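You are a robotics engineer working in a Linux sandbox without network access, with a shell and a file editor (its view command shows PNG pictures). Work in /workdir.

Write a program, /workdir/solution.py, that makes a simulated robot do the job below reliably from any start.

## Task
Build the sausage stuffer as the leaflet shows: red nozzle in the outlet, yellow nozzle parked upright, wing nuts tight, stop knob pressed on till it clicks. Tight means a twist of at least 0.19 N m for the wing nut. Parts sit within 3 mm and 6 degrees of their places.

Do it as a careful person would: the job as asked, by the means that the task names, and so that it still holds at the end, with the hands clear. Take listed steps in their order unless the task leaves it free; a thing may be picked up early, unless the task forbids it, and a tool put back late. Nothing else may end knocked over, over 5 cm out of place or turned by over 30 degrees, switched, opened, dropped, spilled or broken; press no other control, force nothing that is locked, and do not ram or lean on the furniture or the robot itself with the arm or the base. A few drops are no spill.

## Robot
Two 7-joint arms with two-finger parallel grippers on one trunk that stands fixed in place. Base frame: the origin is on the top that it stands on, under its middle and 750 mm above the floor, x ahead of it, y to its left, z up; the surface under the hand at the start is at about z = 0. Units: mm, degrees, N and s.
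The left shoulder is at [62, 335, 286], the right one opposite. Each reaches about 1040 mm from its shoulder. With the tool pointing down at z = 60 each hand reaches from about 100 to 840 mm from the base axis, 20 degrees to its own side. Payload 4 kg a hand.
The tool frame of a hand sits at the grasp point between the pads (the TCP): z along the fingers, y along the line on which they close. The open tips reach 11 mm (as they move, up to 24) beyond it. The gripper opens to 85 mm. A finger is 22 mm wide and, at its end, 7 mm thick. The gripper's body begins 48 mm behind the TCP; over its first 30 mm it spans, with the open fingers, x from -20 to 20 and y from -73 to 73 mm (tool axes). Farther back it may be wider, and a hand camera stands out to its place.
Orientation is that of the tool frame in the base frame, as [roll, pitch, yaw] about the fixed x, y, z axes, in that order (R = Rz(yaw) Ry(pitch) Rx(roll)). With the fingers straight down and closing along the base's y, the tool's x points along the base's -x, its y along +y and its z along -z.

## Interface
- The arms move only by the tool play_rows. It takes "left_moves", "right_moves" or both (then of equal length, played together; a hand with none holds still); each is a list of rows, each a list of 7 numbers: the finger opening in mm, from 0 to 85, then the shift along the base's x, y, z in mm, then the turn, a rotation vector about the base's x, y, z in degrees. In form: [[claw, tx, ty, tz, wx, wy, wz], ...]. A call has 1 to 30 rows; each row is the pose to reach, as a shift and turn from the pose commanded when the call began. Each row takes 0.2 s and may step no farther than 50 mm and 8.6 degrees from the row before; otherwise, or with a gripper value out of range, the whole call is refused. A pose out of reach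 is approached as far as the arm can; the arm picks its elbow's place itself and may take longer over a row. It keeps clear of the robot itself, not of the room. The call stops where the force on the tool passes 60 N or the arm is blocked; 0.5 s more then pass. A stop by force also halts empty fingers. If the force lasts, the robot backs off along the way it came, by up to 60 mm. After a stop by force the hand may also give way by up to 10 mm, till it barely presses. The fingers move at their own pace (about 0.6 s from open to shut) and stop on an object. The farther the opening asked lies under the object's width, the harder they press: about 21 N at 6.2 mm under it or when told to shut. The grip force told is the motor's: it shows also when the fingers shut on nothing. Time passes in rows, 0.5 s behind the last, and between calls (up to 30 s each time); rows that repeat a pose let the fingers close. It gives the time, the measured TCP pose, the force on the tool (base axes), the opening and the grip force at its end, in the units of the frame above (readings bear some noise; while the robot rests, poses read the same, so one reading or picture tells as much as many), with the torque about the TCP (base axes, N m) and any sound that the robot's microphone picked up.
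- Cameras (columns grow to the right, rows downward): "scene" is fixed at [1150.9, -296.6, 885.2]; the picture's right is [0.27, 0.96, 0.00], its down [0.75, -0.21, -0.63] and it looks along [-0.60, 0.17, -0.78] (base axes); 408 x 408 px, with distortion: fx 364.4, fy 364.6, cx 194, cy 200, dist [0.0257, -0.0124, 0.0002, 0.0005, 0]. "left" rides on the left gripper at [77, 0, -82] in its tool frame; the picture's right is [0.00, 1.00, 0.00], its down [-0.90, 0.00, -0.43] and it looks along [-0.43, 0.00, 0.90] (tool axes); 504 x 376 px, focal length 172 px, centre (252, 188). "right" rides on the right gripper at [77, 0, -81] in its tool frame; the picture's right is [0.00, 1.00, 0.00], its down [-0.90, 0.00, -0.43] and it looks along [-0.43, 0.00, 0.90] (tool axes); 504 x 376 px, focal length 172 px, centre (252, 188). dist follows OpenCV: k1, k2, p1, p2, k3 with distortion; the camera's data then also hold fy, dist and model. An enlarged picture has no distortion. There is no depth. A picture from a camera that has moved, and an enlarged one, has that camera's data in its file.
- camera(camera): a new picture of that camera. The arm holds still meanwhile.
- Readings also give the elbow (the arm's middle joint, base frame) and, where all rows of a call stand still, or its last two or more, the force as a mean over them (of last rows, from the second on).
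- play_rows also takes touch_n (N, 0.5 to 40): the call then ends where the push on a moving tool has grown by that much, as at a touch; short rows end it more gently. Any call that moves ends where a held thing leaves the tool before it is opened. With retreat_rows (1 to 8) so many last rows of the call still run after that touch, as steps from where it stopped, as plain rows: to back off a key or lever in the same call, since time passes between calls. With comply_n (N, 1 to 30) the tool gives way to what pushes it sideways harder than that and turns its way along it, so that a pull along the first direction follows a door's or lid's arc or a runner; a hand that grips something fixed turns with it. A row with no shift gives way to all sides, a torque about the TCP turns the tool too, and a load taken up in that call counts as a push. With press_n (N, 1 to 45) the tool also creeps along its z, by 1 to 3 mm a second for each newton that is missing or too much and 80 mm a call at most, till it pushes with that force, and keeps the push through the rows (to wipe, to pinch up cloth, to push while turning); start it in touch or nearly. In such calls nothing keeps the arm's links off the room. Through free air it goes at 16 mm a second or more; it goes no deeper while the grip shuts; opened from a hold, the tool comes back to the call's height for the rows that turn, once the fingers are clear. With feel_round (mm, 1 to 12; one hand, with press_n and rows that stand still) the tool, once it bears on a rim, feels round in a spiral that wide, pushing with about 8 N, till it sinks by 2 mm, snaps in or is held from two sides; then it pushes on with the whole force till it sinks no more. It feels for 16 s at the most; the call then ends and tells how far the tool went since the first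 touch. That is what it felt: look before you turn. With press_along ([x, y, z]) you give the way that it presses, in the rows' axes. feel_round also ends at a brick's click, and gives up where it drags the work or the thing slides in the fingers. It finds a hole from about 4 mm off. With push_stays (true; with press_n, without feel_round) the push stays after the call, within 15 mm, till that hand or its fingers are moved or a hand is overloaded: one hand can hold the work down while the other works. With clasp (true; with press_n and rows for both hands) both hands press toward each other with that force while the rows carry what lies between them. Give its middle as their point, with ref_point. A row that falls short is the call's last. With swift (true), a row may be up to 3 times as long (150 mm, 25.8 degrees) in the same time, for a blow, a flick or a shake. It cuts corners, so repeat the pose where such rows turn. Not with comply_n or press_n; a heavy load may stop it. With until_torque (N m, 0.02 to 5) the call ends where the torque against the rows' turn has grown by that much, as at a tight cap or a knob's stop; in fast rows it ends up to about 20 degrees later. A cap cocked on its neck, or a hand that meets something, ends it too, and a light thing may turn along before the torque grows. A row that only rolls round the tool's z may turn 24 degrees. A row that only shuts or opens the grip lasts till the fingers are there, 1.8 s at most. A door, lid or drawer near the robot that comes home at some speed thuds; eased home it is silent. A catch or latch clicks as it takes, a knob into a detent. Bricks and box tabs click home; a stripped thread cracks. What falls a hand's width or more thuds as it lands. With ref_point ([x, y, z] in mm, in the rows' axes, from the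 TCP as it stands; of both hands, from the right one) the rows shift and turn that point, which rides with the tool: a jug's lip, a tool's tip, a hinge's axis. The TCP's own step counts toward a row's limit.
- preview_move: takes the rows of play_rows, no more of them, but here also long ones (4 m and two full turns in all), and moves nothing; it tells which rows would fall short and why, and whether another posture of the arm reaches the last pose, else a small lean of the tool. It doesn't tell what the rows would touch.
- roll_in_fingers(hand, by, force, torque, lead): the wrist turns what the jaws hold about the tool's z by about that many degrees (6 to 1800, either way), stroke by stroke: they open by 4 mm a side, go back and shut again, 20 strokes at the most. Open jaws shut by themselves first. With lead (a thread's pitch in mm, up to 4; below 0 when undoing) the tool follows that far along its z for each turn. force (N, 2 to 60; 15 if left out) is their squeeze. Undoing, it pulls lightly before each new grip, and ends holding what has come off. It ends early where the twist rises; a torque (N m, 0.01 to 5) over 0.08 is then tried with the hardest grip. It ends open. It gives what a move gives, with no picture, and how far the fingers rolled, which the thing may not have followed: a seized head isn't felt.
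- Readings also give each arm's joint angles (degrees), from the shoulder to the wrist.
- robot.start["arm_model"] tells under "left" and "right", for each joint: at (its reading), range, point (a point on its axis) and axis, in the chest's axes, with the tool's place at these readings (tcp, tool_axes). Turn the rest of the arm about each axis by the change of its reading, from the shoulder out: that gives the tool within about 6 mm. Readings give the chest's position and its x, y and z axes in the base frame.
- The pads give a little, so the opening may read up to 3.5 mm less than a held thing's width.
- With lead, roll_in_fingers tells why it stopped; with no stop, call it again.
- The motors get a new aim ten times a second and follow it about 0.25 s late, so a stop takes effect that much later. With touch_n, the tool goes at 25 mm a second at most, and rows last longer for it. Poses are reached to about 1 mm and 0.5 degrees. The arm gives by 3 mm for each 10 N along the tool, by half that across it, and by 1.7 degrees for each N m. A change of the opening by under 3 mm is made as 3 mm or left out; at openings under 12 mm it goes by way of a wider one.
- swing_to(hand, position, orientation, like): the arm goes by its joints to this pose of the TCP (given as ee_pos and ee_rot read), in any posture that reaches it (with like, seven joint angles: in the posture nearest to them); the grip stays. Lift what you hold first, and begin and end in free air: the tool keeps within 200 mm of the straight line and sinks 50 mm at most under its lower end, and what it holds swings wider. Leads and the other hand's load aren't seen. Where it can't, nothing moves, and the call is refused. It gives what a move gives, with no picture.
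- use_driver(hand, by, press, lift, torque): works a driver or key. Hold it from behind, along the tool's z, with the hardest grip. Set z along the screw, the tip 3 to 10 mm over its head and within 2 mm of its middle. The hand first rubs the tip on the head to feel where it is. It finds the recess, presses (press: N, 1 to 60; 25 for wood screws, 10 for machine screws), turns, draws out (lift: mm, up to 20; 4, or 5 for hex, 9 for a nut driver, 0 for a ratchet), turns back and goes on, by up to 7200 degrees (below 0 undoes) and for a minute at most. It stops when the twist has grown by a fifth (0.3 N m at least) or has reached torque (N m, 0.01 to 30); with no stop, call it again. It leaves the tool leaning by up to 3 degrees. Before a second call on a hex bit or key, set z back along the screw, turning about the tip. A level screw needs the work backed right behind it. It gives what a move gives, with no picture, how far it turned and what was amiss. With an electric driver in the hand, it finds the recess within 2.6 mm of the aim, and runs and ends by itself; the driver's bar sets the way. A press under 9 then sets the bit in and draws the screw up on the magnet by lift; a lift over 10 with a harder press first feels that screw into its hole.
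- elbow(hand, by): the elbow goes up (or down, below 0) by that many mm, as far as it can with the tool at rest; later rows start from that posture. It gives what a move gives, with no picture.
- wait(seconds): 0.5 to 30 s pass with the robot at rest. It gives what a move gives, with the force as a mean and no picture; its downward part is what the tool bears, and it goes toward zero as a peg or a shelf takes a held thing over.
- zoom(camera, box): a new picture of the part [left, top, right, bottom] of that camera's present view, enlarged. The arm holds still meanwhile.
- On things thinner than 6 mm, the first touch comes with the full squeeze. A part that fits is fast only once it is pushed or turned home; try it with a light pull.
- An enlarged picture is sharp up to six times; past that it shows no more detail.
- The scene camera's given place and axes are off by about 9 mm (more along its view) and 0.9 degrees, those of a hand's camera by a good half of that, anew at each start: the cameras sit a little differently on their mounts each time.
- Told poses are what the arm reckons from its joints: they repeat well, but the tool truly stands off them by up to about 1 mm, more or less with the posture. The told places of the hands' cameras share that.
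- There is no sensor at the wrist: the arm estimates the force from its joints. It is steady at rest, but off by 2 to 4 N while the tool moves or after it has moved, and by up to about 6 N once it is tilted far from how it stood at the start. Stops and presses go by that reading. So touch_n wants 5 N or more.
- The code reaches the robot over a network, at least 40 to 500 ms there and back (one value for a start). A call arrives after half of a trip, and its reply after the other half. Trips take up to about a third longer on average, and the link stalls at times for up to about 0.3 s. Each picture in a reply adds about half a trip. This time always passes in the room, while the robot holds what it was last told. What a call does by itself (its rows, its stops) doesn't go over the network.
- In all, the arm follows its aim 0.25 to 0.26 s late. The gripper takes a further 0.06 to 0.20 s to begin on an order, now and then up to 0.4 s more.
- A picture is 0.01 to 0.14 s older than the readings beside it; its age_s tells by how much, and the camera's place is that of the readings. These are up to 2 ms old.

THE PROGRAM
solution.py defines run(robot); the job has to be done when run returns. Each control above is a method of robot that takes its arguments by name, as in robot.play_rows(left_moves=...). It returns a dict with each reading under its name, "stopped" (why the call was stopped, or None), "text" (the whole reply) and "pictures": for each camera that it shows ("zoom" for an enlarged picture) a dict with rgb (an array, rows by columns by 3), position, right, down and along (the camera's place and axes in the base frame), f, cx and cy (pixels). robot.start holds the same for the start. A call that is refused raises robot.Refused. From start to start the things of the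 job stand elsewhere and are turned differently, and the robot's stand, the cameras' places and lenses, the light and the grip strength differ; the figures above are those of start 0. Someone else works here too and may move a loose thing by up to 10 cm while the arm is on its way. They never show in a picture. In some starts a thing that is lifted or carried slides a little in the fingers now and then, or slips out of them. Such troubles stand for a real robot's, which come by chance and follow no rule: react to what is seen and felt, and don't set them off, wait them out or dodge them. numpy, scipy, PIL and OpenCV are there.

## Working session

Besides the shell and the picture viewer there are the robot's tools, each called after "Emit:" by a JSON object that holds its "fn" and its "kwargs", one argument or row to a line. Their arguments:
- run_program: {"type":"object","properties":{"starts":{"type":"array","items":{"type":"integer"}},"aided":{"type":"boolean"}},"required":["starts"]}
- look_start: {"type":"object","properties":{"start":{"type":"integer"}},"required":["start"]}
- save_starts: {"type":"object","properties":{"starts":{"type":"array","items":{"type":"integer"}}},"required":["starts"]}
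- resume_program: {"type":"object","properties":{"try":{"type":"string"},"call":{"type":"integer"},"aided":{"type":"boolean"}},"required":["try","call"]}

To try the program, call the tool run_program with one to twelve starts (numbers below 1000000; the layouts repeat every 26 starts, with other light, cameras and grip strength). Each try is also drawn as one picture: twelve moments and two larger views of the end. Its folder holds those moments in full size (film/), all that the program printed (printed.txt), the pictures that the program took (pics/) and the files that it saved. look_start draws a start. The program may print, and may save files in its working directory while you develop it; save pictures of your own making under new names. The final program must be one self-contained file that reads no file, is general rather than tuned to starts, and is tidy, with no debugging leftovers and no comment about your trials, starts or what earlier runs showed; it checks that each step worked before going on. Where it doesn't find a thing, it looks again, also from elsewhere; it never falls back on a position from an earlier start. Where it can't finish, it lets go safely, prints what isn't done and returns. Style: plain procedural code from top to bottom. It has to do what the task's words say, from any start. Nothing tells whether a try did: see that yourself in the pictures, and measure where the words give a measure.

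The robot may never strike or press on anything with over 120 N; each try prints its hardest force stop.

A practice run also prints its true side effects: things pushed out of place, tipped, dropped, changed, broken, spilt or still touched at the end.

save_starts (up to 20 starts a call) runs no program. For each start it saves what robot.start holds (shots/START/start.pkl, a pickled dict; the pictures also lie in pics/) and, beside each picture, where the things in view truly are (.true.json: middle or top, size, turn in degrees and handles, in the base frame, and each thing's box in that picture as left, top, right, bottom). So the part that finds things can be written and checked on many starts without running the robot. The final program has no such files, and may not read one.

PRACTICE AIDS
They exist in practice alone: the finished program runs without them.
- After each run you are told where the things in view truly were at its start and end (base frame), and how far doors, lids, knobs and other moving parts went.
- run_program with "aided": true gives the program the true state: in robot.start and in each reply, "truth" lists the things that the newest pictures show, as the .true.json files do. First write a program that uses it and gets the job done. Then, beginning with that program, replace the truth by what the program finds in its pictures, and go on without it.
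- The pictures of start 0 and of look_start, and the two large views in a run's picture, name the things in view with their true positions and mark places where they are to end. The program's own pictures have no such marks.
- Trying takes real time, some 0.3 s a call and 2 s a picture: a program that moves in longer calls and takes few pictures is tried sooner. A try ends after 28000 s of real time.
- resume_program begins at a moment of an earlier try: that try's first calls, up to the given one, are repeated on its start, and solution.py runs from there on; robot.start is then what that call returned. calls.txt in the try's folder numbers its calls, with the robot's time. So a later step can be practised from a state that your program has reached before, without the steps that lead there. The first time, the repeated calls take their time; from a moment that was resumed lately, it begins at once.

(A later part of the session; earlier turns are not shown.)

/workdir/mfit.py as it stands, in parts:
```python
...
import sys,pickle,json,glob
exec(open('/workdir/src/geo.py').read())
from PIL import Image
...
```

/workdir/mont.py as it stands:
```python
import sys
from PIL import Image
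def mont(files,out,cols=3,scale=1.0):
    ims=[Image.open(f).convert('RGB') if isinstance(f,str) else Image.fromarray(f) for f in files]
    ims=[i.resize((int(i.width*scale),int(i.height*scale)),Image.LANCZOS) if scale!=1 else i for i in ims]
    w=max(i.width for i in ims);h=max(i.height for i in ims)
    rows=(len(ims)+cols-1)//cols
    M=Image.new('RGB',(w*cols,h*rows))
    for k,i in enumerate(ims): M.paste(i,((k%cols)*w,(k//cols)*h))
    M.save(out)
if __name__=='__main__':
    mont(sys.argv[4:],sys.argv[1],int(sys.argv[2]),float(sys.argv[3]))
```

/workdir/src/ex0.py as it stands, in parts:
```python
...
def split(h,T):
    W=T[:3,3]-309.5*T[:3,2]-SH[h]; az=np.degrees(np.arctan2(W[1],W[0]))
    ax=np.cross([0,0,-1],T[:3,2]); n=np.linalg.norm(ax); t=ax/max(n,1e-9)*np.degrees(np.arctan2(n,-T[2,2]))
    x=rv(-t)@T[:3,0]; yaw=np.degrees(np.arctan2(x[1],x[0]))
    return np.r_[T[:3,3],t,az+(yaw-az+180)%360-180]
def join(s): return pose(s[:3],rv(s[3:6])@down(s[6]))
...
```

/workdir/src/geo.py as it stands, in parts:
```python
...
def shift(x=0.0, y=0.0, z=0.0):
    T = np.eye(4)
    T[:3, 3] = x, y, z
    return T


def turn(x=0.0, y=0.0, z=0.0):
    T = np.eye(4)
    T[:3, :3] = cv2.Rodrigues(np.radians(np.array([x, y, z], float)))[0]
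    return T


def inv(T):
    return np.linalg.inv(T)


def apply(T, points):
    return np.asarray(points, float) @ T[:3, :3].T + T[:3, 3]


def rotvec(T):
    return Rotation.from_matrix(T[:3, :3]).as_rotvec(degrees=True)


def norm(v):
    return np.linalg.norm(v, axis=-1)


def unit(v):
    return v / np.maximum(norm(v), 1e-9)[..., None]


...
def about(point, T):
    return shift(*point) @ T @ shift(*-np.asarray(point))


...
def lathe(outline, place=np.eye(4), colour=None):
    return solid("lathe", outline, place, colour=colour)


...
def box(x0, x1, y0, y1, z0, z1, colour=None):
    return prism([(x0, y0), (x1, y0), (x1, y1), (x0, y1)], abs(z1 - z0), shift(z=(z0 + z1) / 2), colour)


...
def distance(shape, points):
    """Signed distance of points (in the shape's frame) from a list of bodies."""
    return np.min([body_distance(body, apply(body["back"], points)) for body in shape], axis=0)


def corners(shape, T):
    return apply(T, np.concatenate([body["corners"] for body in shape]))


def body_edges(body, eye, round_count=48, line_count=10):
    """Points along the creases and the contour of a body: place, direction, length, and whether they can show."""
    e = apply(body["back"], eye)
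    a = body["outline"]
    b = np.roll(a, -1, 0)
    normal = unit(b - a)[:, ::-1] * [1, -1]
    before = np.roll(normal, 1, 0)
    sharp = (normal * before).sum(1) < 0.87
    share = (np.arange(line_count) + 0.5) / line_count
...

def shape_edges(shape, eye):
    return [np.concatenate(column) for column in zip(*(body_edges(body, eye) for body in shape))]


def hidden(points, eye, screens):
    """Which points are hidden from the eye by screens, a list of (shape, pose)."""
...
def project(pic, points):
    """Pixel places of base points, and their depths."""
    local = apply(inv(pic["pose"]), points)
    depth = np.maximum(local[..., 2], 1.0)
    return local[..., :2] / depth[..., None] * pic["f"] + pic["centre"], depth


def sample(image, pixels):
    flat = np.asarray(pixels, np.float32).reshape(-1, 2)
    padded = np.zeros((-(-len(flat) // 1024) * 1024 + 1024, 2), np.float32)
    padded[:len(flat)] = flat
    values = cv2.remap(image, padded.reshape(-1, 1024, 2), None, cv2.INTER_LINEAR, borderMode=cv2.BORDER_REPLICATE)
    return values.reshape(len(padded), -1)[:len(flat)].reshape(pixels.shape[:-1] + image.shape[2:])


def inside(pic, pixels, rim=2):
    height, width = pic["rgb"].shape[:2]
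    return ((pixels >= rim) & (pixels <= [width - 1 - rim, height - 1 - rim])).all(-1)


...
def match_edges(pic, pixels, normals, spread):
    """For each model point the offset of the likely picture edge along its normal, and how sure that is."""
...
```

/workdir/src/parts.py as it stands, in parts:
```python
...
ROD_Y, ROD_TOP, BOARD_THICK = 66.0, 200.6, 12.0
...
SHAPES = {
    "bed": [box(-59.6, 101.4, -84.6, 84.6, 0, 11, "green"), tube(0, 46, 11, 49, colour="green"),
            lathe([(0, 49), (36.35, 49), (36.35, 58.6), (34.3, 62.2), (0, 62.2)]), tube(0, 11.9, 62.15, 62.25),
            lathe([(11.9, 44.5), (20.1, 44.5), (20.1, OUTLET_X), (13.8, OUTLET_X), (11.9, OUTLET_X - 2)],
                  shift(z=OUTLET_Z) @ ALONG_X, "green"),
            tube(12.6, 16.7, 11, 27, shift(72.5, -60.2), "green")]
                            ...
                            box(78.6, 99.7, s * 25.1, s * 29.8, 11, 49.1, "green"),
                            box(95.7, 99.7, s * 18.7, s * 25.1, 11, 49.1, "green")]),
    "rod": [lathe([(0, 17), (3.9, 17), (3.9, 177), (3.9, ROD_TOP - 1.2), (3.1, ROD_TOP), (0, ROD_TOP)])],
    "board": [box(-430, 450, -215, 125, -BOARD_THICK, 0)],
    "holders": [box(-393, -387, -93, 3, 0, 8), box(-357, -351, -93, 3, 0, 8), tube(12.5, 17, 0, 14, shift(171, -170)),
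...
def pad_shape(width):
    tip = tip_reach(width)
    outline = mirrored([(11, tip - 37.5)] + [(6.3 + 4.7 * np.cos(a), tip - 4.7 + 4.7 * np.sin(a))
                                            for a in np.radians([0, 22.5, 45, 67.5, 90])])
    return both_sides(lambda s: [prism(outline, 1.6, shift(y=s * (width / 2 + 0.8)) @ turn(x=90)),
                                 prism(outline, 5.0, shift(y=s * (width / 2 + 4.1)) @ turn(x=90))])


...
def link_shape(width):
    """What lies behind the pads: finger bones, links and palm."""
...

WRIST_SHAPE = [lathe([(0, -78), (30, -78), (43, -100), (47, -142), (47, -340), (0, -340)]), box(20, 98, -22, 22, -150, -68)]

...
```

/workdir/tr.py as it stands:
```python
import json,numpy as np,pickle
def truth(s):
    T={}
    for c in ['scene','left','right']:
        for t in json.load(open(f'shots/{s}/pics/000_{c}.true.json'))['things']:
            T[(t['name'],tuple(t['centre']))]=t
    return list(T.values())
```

View /tmp/a.png

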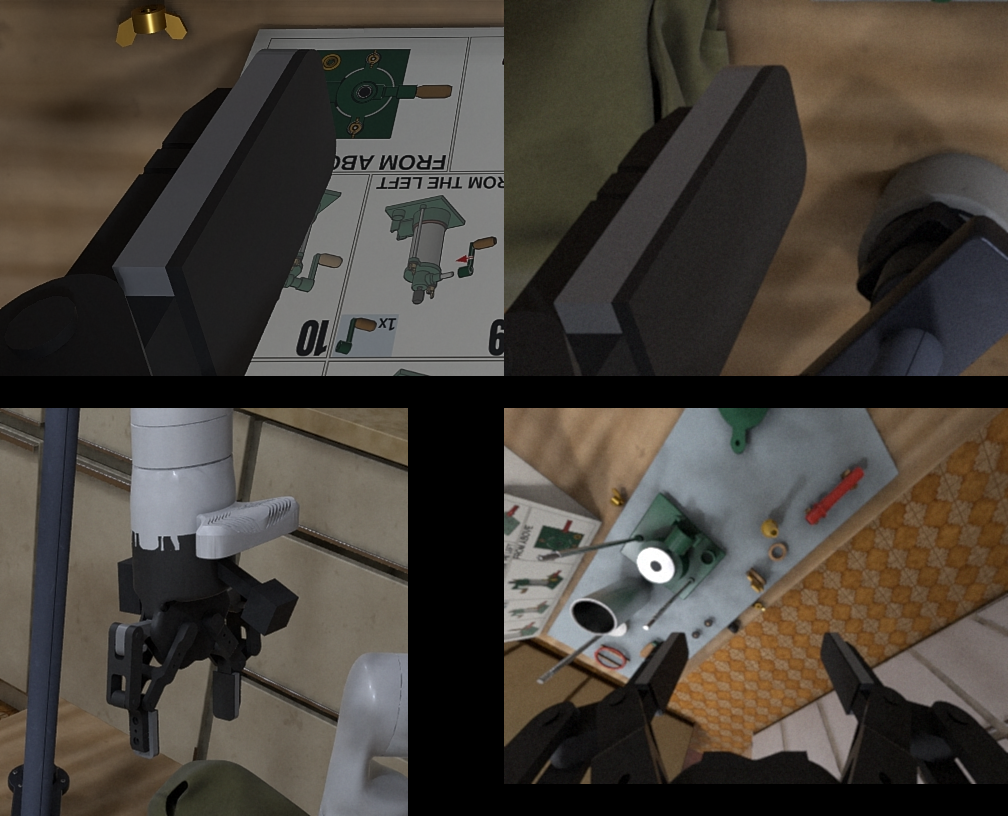

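```bash
cd /workdir && python3 - <<'EOF'
s=open('src/parts.py').read()
s=s.replace('''box(95.7, 99.7, s * 18.7, s * 25.1, 11, 49.1, "green")]),
    "rod": [lathe([(0, 17), (3.9, 17), (3.9, 177), (3.9, ROD_TOP - 1.2), (3.1, ROD_TOP), (0, ROD_TOP)])],
''','''box(95.7, 99.7, s * 18.7, s * 25.1, 11, 49.1, "green"),
                            lathe([(0, 17), (3.9, 17), (3.9, ROD_TOP - 1.2), (3.1, ROD_TOP), (0, ROD_TOP)],
                                  shift(y=s * ROD_Y))]),
''')
s=s.replace('''WRIST_SHAPE = [lathe([(0, -78), (30, -78), (43, -100), (47, -142), (47, -340), (0, -340)]), box(20, 98, -22, 22, -150, -68)]''',
'''WRIST_SHAPE = [lathe([(0, -78), (30, -78), (42, -100), (46, -142), (46, -340), (0, -340)]),
               box(25, 75, -9, 9, -135, -90), box(58, 104, -17, 17, -116, -70), box(25, 84, -47, 47, -182, -146),
               box(-56, -30, -16, 16, -135, -98)]''')
open('src/parts.py','w').write(s)
EOF
cat > src/see.py <<'EOF'


# ---------------------------------------------------------------- fitting shapes to pictures

HANDS = ("left", "right")
WORLD = {}
CAMERAS = {}


def new_thing(kind, pose, hand=None, shape=None):
    """A thing's pose is in the base frame, or in the tool frame of the hand that holds it."""
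    return dict(kind=kind, shape=SHAPES[kind] if shape is None else shape, pose=pose, hand=hand)


def placed(thing, tools):
    return tools[thing["hand"]] @ thing["pose"] if thing["hand"] else thing["pose"]


def aim(pic):
    pic["pose"] = pic["told"] @ CAMERAS[pic["camera"]]["pose"]
    return pic["pose"][:3, 3]


def screens_in(pic, but=()):
    """All that may hide something in a picture."""
    screens = [(thing["shape"], placed(thing, pic["tools"])) for thing in WORLD.values()
               if not any(thing is other for other in but)]
    for hand, width in pic["widths"].items():
        screens.append((pad_shape(round(width, 1)) + link_shape(round(width)), pic["tools"][hand]))
        if hand != pic["camera"]:
            screens.append((WRIST_SHAPE, pic["tools"][hand]))
    return screens


def visible_edges(pic, shape, T, screens, fine=True):
    """The edge points of a shape that a picture shows: base points, pixels, normals there, and lengths in pixels."""
    eye = pic["pose"][:3, 3]
    points, ways, lengths, shows = shape_edges(shape, apply(inv(T), eye), *((48, 10) if fine else (24, 5)))
    points, ways, lengths = points[shows], ways[shows] @ T[:3, :3].T, lengths[shows]
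    world = apply(T, points)
    pixels, depth = project(pic, world)
    keep = inside(pic, pixels, 4) & (depth > 30) & (distance(shape, points) > -0.35)
    keep[keep] = ~hidden(world[keep], eye, [(shape, T)] + screens)
    along = (project(pic, world[keep] + 0.1 * ways[keep])[0] - pixels[keep]) * 10
    return world[keep], pixels[keep], unit(along)[:, ::-1] * [1, -1], norm(along) * lengths[keep]


def nudged(T, step, centre):
    return shift(*step[:3]) @ about(centre, turn(*step[3:])) @ T


def fit(groups, pics, spreads):
    """Moves groups of things, or cameras, till the things' edges lie on those of the pictures.

    A group is (things, sigma): they move as one, by about sigma (three shifts and three turns) at most.
    The spreads, in mm, say how far from the model an edge is looked for in each round."""
    prior = 1 / np.concatenate([sigma for _, sigma in groups]).astype(float) ** 2
    moved = np.zeros(len(prior))
    for spread in spreads:
        blocks = []
        for pic in pics:
            aim(pic)
            for k, (things, _) in enumerate(groups):
                for thing in things:
                    if thing["shape"]:
                        blocks.append(fit_block(pic, thing, k, groups, spread))
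        blocks = [block for block in blocks if block]
        step = np.zeros(len(prior))
        for _ in range(3):
            H, g = np.diag(prior), -prior * (moved + step)
            for pic, pixels, normals, J, weight, reach in blocks:
                offset, sure = match_edges(pic, pixels + normals * (J @ step)[:, None], normals, reach)
                w = weight * sure / max(reach, 1.2) ** 2
                H, g = H + (J.T * w) @ J, g + (J.T * w) @ offset
            step += np.linalg.solve(H, g)
        moved += step
        for (things, _), part in zip(groups, step.reshape(-1, 6)):
            centre = things[0]["pose"][:3, 3].copy()
            for thing in things:
                thing["pose"] = nudged(thing["pose"], part, centre)
    for pic in pics:
        aim(pic)


def fit_block(pic, thing, k, groups, spread):
    """The edge points of one thing in one picture, and how they move across their edges with each unknown."""
    if thing["kind"] == "pads" and thing["hand"] != pic["camera"]:
        return None
    screens = [] if thing["kind"] == "pads" else screens_in(pic, [thing])
    world, pixels, normals, lengths = visible_edges(pic, thing["shape"], placed(thing, pic["tools"]), screens)
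    if len(world) < 5:
        return None
    local = apply(inv(pic["pose"]), world)
    pull = np.column_stack([normals, -(normals * local[:, :2]).sum(1) / local[:, 2]]) * pic["f"] / local[:, 2:]
    pull = pull @ pic["pose"][:3, :3].T
    J = np.zeros((len(world), 6 * len(groups)))
    for i, (things, _) in enumerate(groups):
        if i == k:
            frame, sign = pic["tools"][thing["hand"]] if thing["hand"] else np.eye(4), 1
        elif things[0] is CAMERAS[pic["camera"]]:
            frame, sign = pic["told"], -1
        else:
            continue
        way = sign * pull @ frame[:3, :3]
        arm = apply(inv(frame), world) - things[0]["pose"][:3, 3]
        J[:, 6 * i:6 * i + 6] = np.column_stack([way, np.radians(np.cross(arm, way))])
    return pic, pixels, normals, J, np.minimum(lengths / 6, 2), max(spread * pic["f"] / np.median(local[:, 2]), 0.9)


def edge_maps(pic, blur):
    """Direction of the picture's edges as a doubled angle, weak edges counting less, smeared over blur pixels."""
    blur = max(round(2 * np.log2(max(blur, 0.7))), -1)
    if blur not in pic["edges"]:
        size = 2 ** (blur / 2)
        smooth = cv2.GaussianBlur(np.log(pic["rgb"].astype(np.float32) + 14), (0, 0), max(0.8, size / 2))
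        grey = smooth.mean(-1, keepdims=True)
        layers = np.concatenate([grey, smooth - grey], -1)
        gx, gy = (cv2.Sobel(layers, cv2.CV_32F, *order) / 8 * (max(0.8, size / 2) + 0.6) for order in ((1, 0), (0, 1)))
        xx, yy, xy = (gx * gx).sum(-1), (gy * gy).sum(-1), (gx * gy).sum(-1)
        field = np.dstack([xx - yy, 2 * xy]) / (xx + yy + 0.04 ** 2)[..., None]
        pic["edges"][blur] = cv2.GaussianBlur(field, (0, 0), size * 0.7)
    return pic["edges"][blur]


def edge_scores(pic, world, normals, lengths, shifts, blur):
    """For each shift of the edge points, the length of edge (in pixels) that the picture bears out."""
    field = sample(edge_maps(pic, blur), project(pic, world + shifts[:, None])[0])
    doubled = np.column_stack([normals[:, 0] ** 2 - normals[:, 1] ** 2, 2 * normals[:, 0] * normals[:, 1]])
    return (field * doubled).sum(-1) @ lengths


def grid(reach, step, axes=(X, Y)):
    line = np.arange(-np.ceil(reach / step), np.ceil(reach / step) + 1) * step
    shifts = np.array(list(product(line, repeat=len(axes)))) @ np.array(axes)
    return shifts[norm(shifts) <= reach + step / 2]


def agreement(thing, pics):
    """The share (0 to 1) of a thing's visible edges that the pictures bear out."""
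    found = total = 0.0
    for pic in pics:
        aim(pic)
        screens = [] if thing["kind"] == "pads" else screens_in(pic, [thing])
        world, pixels, normals, lengths = visible_edges(pic, thing["shape"], placed(thing, pic["tools"]), screens)
        if len(world):
            scale = pic["f"] / np.median(project(pic, world)[1])
            found += edge_scores(pic, world, normals, lengths, np.zeros((1, 3)), max(0.3 * scale, 0.7))[0]
            total += lengths.sum()
    return found / max(total, 40)


def calibrate_on_pads(hand, pics):
    """A first correction of a hand camera's told place, from where it sees its own finger pads."""
    pads = new_thing("pads", np.eye(4), hand, pad_shape(round(pics[0]["widths"][hand], 1)))
    for reach, step in ((9, 1.0), (1.5, 0.5)):
        shifts = grid(reach, step, (X, Y, Z))
        scores = 0
        for pic in pics:
            aim(pic)
            world, _, normals, lengths = visible_edges(pic, pads["shape"], pic["tools"][hand], [], False)
            scores = scores + edge_scores(pic, world, normals, lengths, -shifts @ pic["told"][:3, :3].T, 5 * step)
        CAMERAS[hand]["pose"] = shift(*shifts[np.argmax(scores)]) @ CAMERAS[hand]["pose"]
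    fit([([CAMERAS[hand]], [2, 2, 2, 0.5, 0.5, 0.5]), ([pads], [0.05] * 6)], pics, (0.6, 0.4, 0.25, 0.15))
    return pads
EOF
python3 - <<'EOF'
s=open('/workdir/src/geo.py').read()
s=s.replace("def body_edges(body, eye, round_count=48, line_count=10):","def body_edges(body, eye, round_count, line_count):")
s=s.replace('''def shape_edges(shape, eye):
    return [np.concatenate(column) for column in zip(*(body_edges(body, eye) for body in shape))]''','''def shape_edges(shape, eye, round_count=48, line_count=10):
    return [np.concatenate(column) for column in zip(*(body_edges(body, eye, round_count, line_count) for body in shape))]''')
open('/workdir/src/geo.py','w').write(s)
EOF
cat > off.py <<'EOF'
# offline helpers: load the library and a logged run
import pickle,sys,time,os,json,glob
for f in os.environ.get('SRC','geo parts see').split():
    exec(compile(open(f'/workdir/src/{f}.py').read(),f'src/{f}.py','exec'))
from mont import mont
np.set_printoptions(precision=2,suppress=True,linewidth=170)
def toolof(r,h):
    T=shift(*r[h+'_ee_pos']); T[:3,:3]=Rotation.from_euler('xyz',r[h+'_ee_rot'],degrees=True).as_matrix(); return T
def topic(cam,p,r):
    T=shift(*p['position']); U,_,Vt=np.linalg.svd(np.column_stack([p['right'],p['down'],p['along']])); T[:3,:3]=U@Vt
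    return dict(camera=cam,rgb=p['rgb'],told=T,pose=T,f=p['f'],centre=np.array([p['cx']-.5,p['cy']-.5]),blurred={},edges={},colours={},
      tools={h:toolof(r,h) for h in HANDS},widths={h:r[h+'_width'] for h in HANDS})
def loadlog(d):
    log=pickle.load(open(glob.glob(f'/workdir/runs/{d}/log.pkl')[0],'rb')); last=None; P=[]
    for n,kw,r in log:
        if 'left_width' in r: last=r
        if n=='zoom': P.append(topic(kw['camera'],r['pictures']['zoom'],last))
    return log,P
def reset():
    WORLD.clear()
    for c in HANDS+('scene',): CAMERAS[c]=dict(shape=[],pose=np.eye(4))
def overlay(pic,things,scale=1,gain=1.4):
    aim(pic)
    im=cv2.resize(np.clip(pic['rgb']*gain,0,255).astype(np.uint8),None,fx=scale,fy=scale,interpolation=cv2.INTER_CUBIC)
    for t in things:
        px=visible_edges(pic,t['shape'],placed(t,pic['tools']),[] if t['kind']=='pads' else screens_in(pic,[t]))[1]
        for p in px: cv2.circle(im,tuple(((p+.5)*scale*16-8).astype(int)),12,(255,0,255),-1,cv2.LINE_AA,4)
    return im
def p6(T): return np.r_[T[:3,3],rotvec(T)]
KIND={'barrel gasket':'gasket','stuffer barrel':'barrel','stuffer piston':'piston','gear head':'head','thick washer':'washer','stuffer crank':'crank','wide nozzle':'red nozzle','thin nozzle':'yellow nozzle','nozzle fork':'fork','wing nut':'nut','stop knob':'knob','stuffer bed':'bed','sausage stuffer leaflet':'leaflet','stuffer board':'board'}
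def mid(kind):
    c=corners(SHAPES[kind],np.eye(4)); return (c.min(0)+c.max(0))/2
def truepose(t):
    k=KIND[t['name']]; R=turn(z=t['yaw'])
    if k=='red nozzle': R=turn(z=135)@turn(y=90)
    if k=='crank': R=turn(z=135)@turn(y=-90)@turn(z=90)
    return shift(*t['centre'])@R@shift(*-mid(k))
EOF
cat > t.py <<'EOF'
from off import *
from tr import truth
for s in [0,2,5,12,13,16,19,22,25]:
    reset(); log,P=loadlog(f'009_start{s}'); t0=time.time()
    T=[t for t in truth(s) if t['name']=='stuffer bed'][0]
    WORLD['bed']=bed=new_thing('bed',truepose(T))
    pr=calibrate_on_pads('right',P[1:3]); pl=calibrate_on_pads('left',P[8:10])
    a=[p6(CAMERAS[h]['pose']) for h in HANDS]; t1=time.time()
    cam=[1,1,1,.5,.5,.5]
    fit([([bed],[5,5,1,.1,.1,2]),([CAMERAS['right']],cam),([CAMERAS['left']],cam),([pr],[.05]*6),([pl],[.05]*6)],P[:10],(2,1,.5,.25,.15))
    print(s,'%.1f %.1f'%(t1-t0,time.time()-t1),'bed',(bed['pose']-truepose(T))[:3,3],rotvec(bed['pose']@turn(z=-135)),'agr %.2f %.2f %.2f'%(agreement(bed,P[5:6]),agreement(pr,P[1:3]),agreement(pl,P[8:10])))
    for h,x in zip(HANDS,a): print('   ',x,p6(CAMERAS[h]['pose']))
EOF
python3 t.py
```

```text
0 0.6 1.2 bed [ 0.13 -0.24  0.34] [0.07 0.02 0.06] agr 0.75 0.68 0.69
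    [ 1.97  4.13  3.75  0.55 -0.4   0.2 ] [ 1.93  4.03  3.78  0.49 -0.37  0.23]
    [-1.46  3.39 -2.27 -0.03  0.05  0.21] [-1.74  3.54 -2.31  0.06  0.21  0.26]
2 0.5 1.1 bed [ 0.3   1.2  -0.11] [ 0.16 -0.06  0.01] agr 0.79 0.73 0.76
    [-0.63  0.86  7.28  0.39  0.44 -0.24] [-0.58  0.69  7.35  0.29  0.41 -0.27]
    [-0.41  0.08  2.72 -0.34 -0.52  0.33] [-1.67 -0.12  3.52 -0.22 -0.43 -0.64]
5 0.4 1.1 bed [-0.23 -0.41 -0.45] [0.05 0.02 0.01] agr 0.75 0.72 0.71
    [3.18 5.62 2.42 0.29 0.67 0.38] [3.48 5.73 2.4  0.36 0.49 0.33]
    [0.46 1.5  1.91 0.1  0.24 0.38] [-0.03  1.41  1.92  0.05  0.51  0.42]
12 0.4 1.1 bed [0.36 0.06 0.01] [ 0.08 -0.05  0.05] agr 0.79 0.66 0.71
    [ 3.87  0.23  6.38  0.4  -0.48 -0.41] [ 3.82  0.06  6.44  0.3  -0.47 -0.43]
    [-1.6   1.82 -3.89  0.15 -0.07  0.21] [-1.73  2.   -3.94  0.26  0.01  0.29]
13 0.4 1.1 bed [-0.09 -0.14 -2.56] [ 0.04  0.01 -0.01] agr 0.74 0.35 0.73
    [-0.33  0.2  10.21  0.36 -0.1   0.1 ] [-0.36  0.22 10.21  0.38 -0.09  0.04]
    [ 8.11  5.31 -2.47 -0.23  0.1   0.42] [ 8.28  6.61 -5.71 -0.38  0.04  0.5 ]
16 0.5 1.2 bed [-0.2   0.25 -0.05] [ 0.03 -0.02  0.1 ] agr 0.76 0.68 0.76
    [ 0.31 -3.26 -2.39  0.04  0.27  0.01] [ 0.51 -3.17 -2.44  0.1   0.13 -0.06]
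    [-3.    0.7  -5.43 -0.2  -0.35  0.1 ] [-3.27  0.6  -5.38 -0.25 -0.15  0.29]
19 0.5 1.1 bed [ 0.86 -1.    0.24] [ 0.04 -0.06 -0.04] agr 0.77 0.68 0.76
    [ 1.74  0.19  5.21 -0.2  -0.27 -0.14] [ 1.51  0.16  5.2  -0.2  -0.17 -0.23]
    [-1.24  0.09 -1.32 -0.15 -0.02 -0.06] [-1.21  0.04 -1.29 -0.18  0.01  0.09]
22 0.4 1.1 bed [-1.06 -0.86 -2.88] [-0.06 -0.13 -0.02] agr 0.75 0.28 0.69
    [ 1.88 -1.91 -5.7  -0.07 -0.29 -0.06] [ 2.84 -1.97 -5.64 -0.11 -0.76 -0.  ]
    [-1.18 -2.17 -8.51 -0.24  0.21 -0.2 ] [ -1.11  -0.53 -10.95   0.16   0.35   0.19]
25 0.5 1.1 bed [ 0.31  0.79 -0.29] [ 0.08 -0.09  0.03] agr 0.75 0.73 0.76
    [-0.41  2.76  3.43 -0.34 -0.47 -0.22] [-0.31  2.81  3.4  -0.31 -0.54 -0.22]
    [-2.16  1.07  5.99  0.52 -0.47  0.25] [-2.56  1.05  6.    0.51 -0.25  0.23]
```

```bash
cd /workdir && sed -i 's/for reach, step in ((9, 1.0), (1.5, 0.5)):/for reach, step in ((17, 1.2), (2, 0.5)):/' src/see.py && cat > t.py <<'EOF'
from off import *
from tr import truth
ims=[]
for s in [2,13,22]:
    reset(); log,P=loadlog(f'009_start{s}'); t0=time.time()
    T=[t for t in truth(s) if t['name']=='stuffer bed'][0]
    WORLD['bed']=bed=new_thing('bed',truepose(T))
    pr=calibrate_on_pads('right',P[1:3]); pl=calibrate_on_pads('left',P[8:10])
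    a=[p6(CAMERAS[h]['pose']) for h in HANDS]; t1=time.time()
    cam=[1,1,1,.5,.5,.5]
    fit([([bed],[5,5,1,.1,.1,2]),([CAMERAS['right']],cam),([CAMERAS['left']],cam),([pr],[.05]*6),([pl],[.05]*6)],P[:10],(2,1,.5,.25,.15))
    print(s,'%.1f %.1f'%(t1-t0,time.time()-t1),'bed',(bed['pose']-truepose(T))[:3,3],rotvec(bed['pose']@turn(z=-135)),'agr %.2f %.2f %.2f'%(agreement(bed,P[5:6]),agreement(pr,P[1:3]),agreement(pl,P[8:10])))
    for h,x in zip(HANDS,a): print('   ',x,p6(CAMERAS[h]['pose']))
    if s>2: ims+=[overlay(P[i],[pr,bed],gain=2) for i in (1,2,5)]
mont(ims,'/tmp/a.png',3)
EOF
python3 t.py
```

```text
2 0.9 1.2 bed [ 0.3   1.17 -0.12] [ 0.16 -0.06  0.01] agr 0.79 0.73 0.76
    [-0.63  0.86  7.28  0.39  0.44 -0.24] [-0.58  0.69  7.35  0.29  0.41 -0.27]
    [-1.04 -0.09  3.14 -0.34 -0.47 -0.18] [-1.68 -0.12  3.52 -0.23 -0.42 -0.64]
13 0.9 1.1 bed [-0.12 -0.01  0.07] [0.08 0.02 0.01] agr 0.75 0.59 0.73
    [-0.33  0.2  10.21  0.36 -0.1   0.1 ] [-0.7   0.17 10.21  0.34  0.1   0.06]
    [ 8.33  8.46 -9.13 -0.24  0.    0.44] [ 8.24  8.49 -9.13 -0.23  0.05  0.48]
22 0.8 1.1 bed [ 1.05 -0.86  0.7 ] [ 0.   -0.07  0.01] agr 0.76 0.63 0.70
    [ 1.87 -1.91 -5.7  -0.07 -0.29 -0.06] [ 1.77 -1.88 -5.72 -0.05 -0.25 -0.11]
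    [  1.8   -2.94 -15.67  -0.08   0.1    0.12] [  1.6   -3.   -15.65  -0.11   0.2    0.16]
```

View /tmp/a.png

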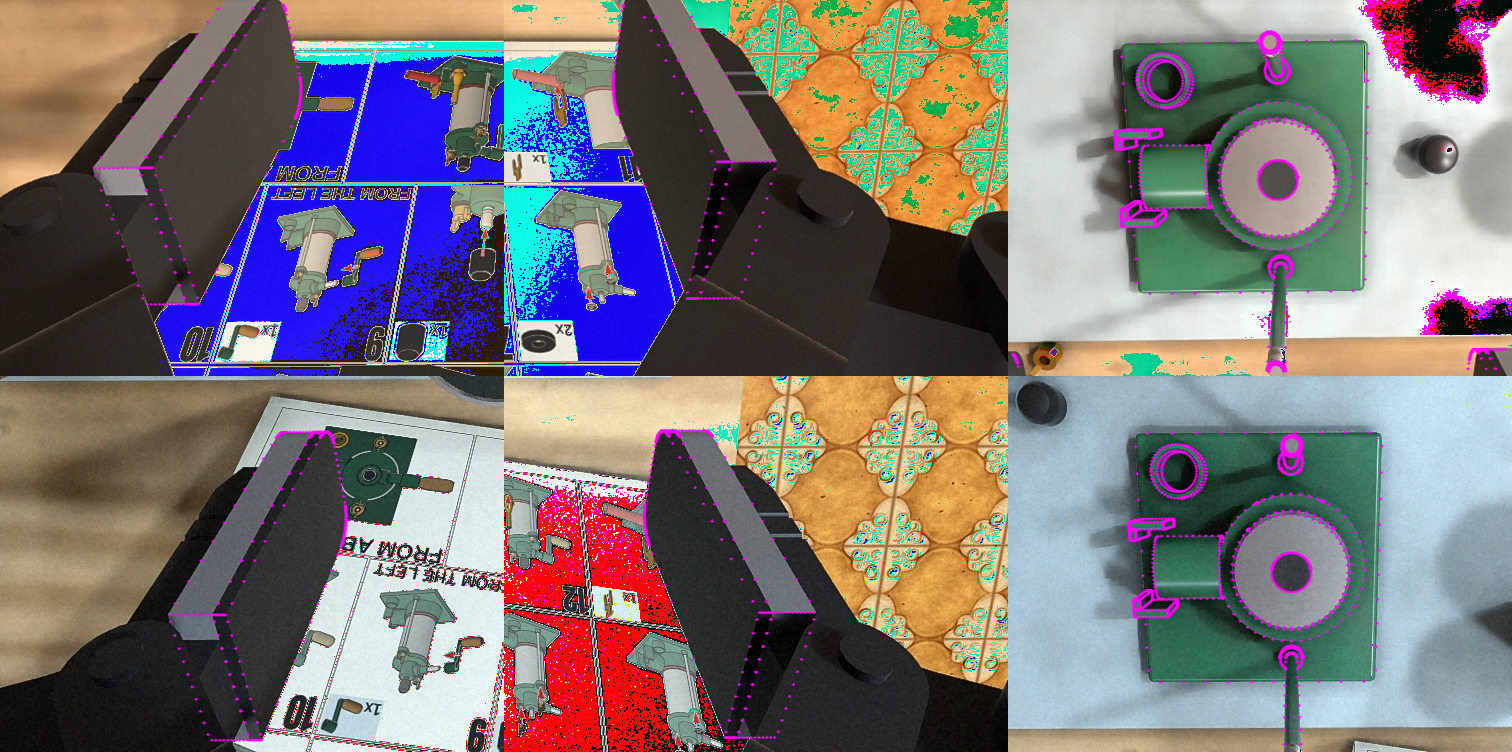

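```bash
cd /workdir && sed -i "s/np.clip(pic\['rgb'\]\*gain,0,255)/np.clip(pic['rgb']*float(gain),0,255)/" off.py && python3 - <<'EOF'
import pickle,numpy as np
from tr import truth
np.set_printoptions(precision=0,suppress=True,linewidth=200)
for s in range(26):
    r=pickle.load(open(f'shots/{s}/start.pkl','rb'))
    T=truth(s); b=[t for t in T if t['name']=='stuffer bed'][0]; bd=[t for t in T if t['name']=='stuffer board'][0]
    u=np.array([-1,1])/2**.5; v=np.array([-1,-1])/2**.5; o=np.array(b['centre'][:2])-21.2*u
    def f(n): return ' '.join('%4d,%4d'%((t['centre'][:2]-o)@u,(t['centre'][:2]-o)@v)+('t%d'%t['tilt'] if t['tilt'] else '') for t in T if t['name']==n)
    print('%2d'%s,o,'B',f('stuffer barrel'),'P',f('stuffer piston'),'H',f('gear head'),'Y',f('thin nozzle'),'K',f('stop knob'),'N',f('wing nut'))
print(r['chest position'],bd,(bd['centre'][:2]-o)@u,(bd['centre'][:2]-o)@v)
print([pickle.load(open(f'shots/{s}/start.pkl','rb'))['right_joint angles'] for s in (0,1,2,3)],[pickle.load(open(f'shots/{s}/start.pkl','rb'))['left_joint angles'] for s in (0,1,2,3)])
print([(pickle.load(open(f'shots/{s}/start.pkl','rb'))['right_ee_pos'],pickle.load(open(f'shots/{s}/start.pkl','rb'))['left_ee_pos']) for s in range(8)])
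print(set(t['name'] for s in range(26) for t in truth(s)))
EOF
```

```text
 0 [ 460. -134.] B -227,  18 P -347,-171 H  367,  -1 Y  237,-128 K   25,-124 N   78,-168   98,-239
 1 [424. -28.] B -166,  57 P -360,  74 H  322,   1 Y   36,-226 K -449,  -1 N -168, -28  -16,-140
 2 [460. -64.] B -132,  15 P -250,   4 H  325,  50 Y  206,-110 K  -38,-233t90 N   56,-231   25, 144t90
 3 [460.   7.] B -178,  -4 P -312,  65 H  261,  48 Y   67,-128 K -354,-159 N -272, -19  251, -87
 4 [460. -64.] B -225,   0 P -359,  74 H  359, 113 Y  389, -64 K  159,  14 N -120,  43  239, -53
 5 [ 460. -134.] B -451,  63t15 P -373,-152 H  360,  70 Y -132, -99 K  -96,  77 N  258, -76  206,  97
 6 [460. -64.] B -212,  44 P -356,  59 H  371,   4 Y   45,-241 K  -37,-118 N -105, -19 -139,-229
 7 [495. -99.] B -258,   1 P -359,  75 H  334,  62 Y  202,-103 K   28,-137 N -106,  52  159,  88
 8 [460. -64.] B -164, -31 P -359,  74 H  284,  -2 Y  154, -24 K   -2,-116 N -270, -32  133, 119
 9 [460. -64.] B -134,  11 P -262, -31 H  339,  22 Y  214,  67 K -366,-121 N  145,  -8  238,-145
10 [460.   7.] B -193, -12 P -348,  54 H  347,  62 Y   65,-227 K -222,  60 N   64,-159  201,-231
11 [ 495. -170.] B -162,  41 P -359,  74 H  307,  43 Y  176, -35 K -449,   8 N -294, -35  292,-234
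12 [460.   7.] B -248, -12 P -359,  74 H  270,  20 Y  435,  21 K -160,  13 N  227,-224t57 -102,   6
13 [ 460. -205.] B -245, -17 P -359,  74 H  272,   1 Y   71,-156 K -106, -10 N  214,-234  177, 137t13
14 [460.   7.] B -181,  -8 P -359,  75 H  350, 118 Y  203,-227 K   24,-230 N -121,-117  214,  14
15 [460.   7.] B -184,  31 P -409,  67 H  304,  46 Y  181,-115 K -263,  -9 N  150,  -6  -45,-234
16 [460. -64.] B -234, -18 P -388,  55 H  238,  -2 Y  425,  63 K -388,-137 N  -15,-240   65,-242t90
17 [ 460. -134.] B -163, -10 P -340,  60 H  376,  55 Y  234,-162 K  149,   9 N  145,-165  161, 149
18 [424. -28.] B -132,  -3 P -361,-149 H  295, -14 Y   36,-152 K  -18,-243 N  138,  90 -170,  96
19 [424. -28.] B -362,-166 P -360,  74 H  329,  26 Y  238, -84 K -277, -44 N  272,-248  219,-229
20 [460. -64.] B -253, -23 P -359,  74 H  361,  54 Y  209,  28 K -161,  96 N   48,-159  231, -31
21 [460.   7.] B -132, -26 P -332,  49 H  235, 102 Y  152,-125 K -335,-135 N    5,-240  234, -25
22 [424. -99.] B -208,  51 P -371,-152 H  343,  15 Y  156,-205 K  161,-103 N -250,-230 -209, -33
23 [424. -28.] B -241,  -3 P -360,  74 H  237,  46 Y  284,-210 K    9,-239 N -116,  38  176, -87
24 [ 460. -134.] B -154,  37 P -420,  59 H  226,  64 Y  176, -84 K -330,-127 N  135,-232  -19,-152
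25 [460. -64.] B -183,  19 P -359,  74 H  371,  78 Y  298, -91 K  135,  19 N  -91,  85   24, 118
[-0.1, 0.0, 286.0] {'name': 'stuffer board', 'centre': [484.0, -25.0, 16.0], 'size': [880.0, 340.0, 32.0], 'yaw': 135.0, 'tilt': 0, 'foot_top_z': [0.0, 32.0], 'box': [191, 0, 504, 277]} 10.593398282201775 -44.5477272147525
[[120.4, -30.7, 74.5, 100.6, 29.5, 88.7, 130.9], [-17.8, 29.2, -50.8, 85.2, 22.9, 76.5, 145.3], [-40.7, 30.6, -77.5, 84.8, 29.8, 88.1, 144.1], [-31.6, 20.7, -72.4, 85.7, 19.7, 87.8, 139.6]] [[24.7, 12.0, -17.6, 84.5, 3.7, 84.1, 137.6], [-5.3, 22.5, -44.5, 91.1, 16.3, 73.0, 138.2], [4.7, 19.6, -32.9, 81.6, 10.7, 81.9, 142.5], [1.7, 16.3, -32.0, 81.3, 8.6, 84.8, 146.6]]
[([375.9, -264.7, 337.0], [366.9, 84.0, 356.2]), ([497.3, -219.0, 275.0], [435.8, 146.2, 276.8]), ([463.2, -284.8, 335.0], [440.8, 130.8, 330.6]), ([412.1, -204.5, 362.8], [432.7, 155.1, 353.7]), ([472.0, -269.2, 327.7], [434.0, 152.3, 361.9]), ([361.3, -283.9, 372.0], [366.8, 84.0, 369.6]), ([427.1, -168.8, 357.0], [429.4, 164.3, 276.8]), ([406.8, -215.1, 376.6], [432.4, 155.5, 282.7])]
{'sausage stuffer leaflet', 'gear head', 'barrel gasket', 'stuffer board', 'stuffer barrel', 'wing nut', 'stuffer piston', 'wide nozzle', 'thick washer', 'stop knob', 'stuffer bed', 'thin nozzle', 'stuffer crank', 'nozzle fork'}
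```

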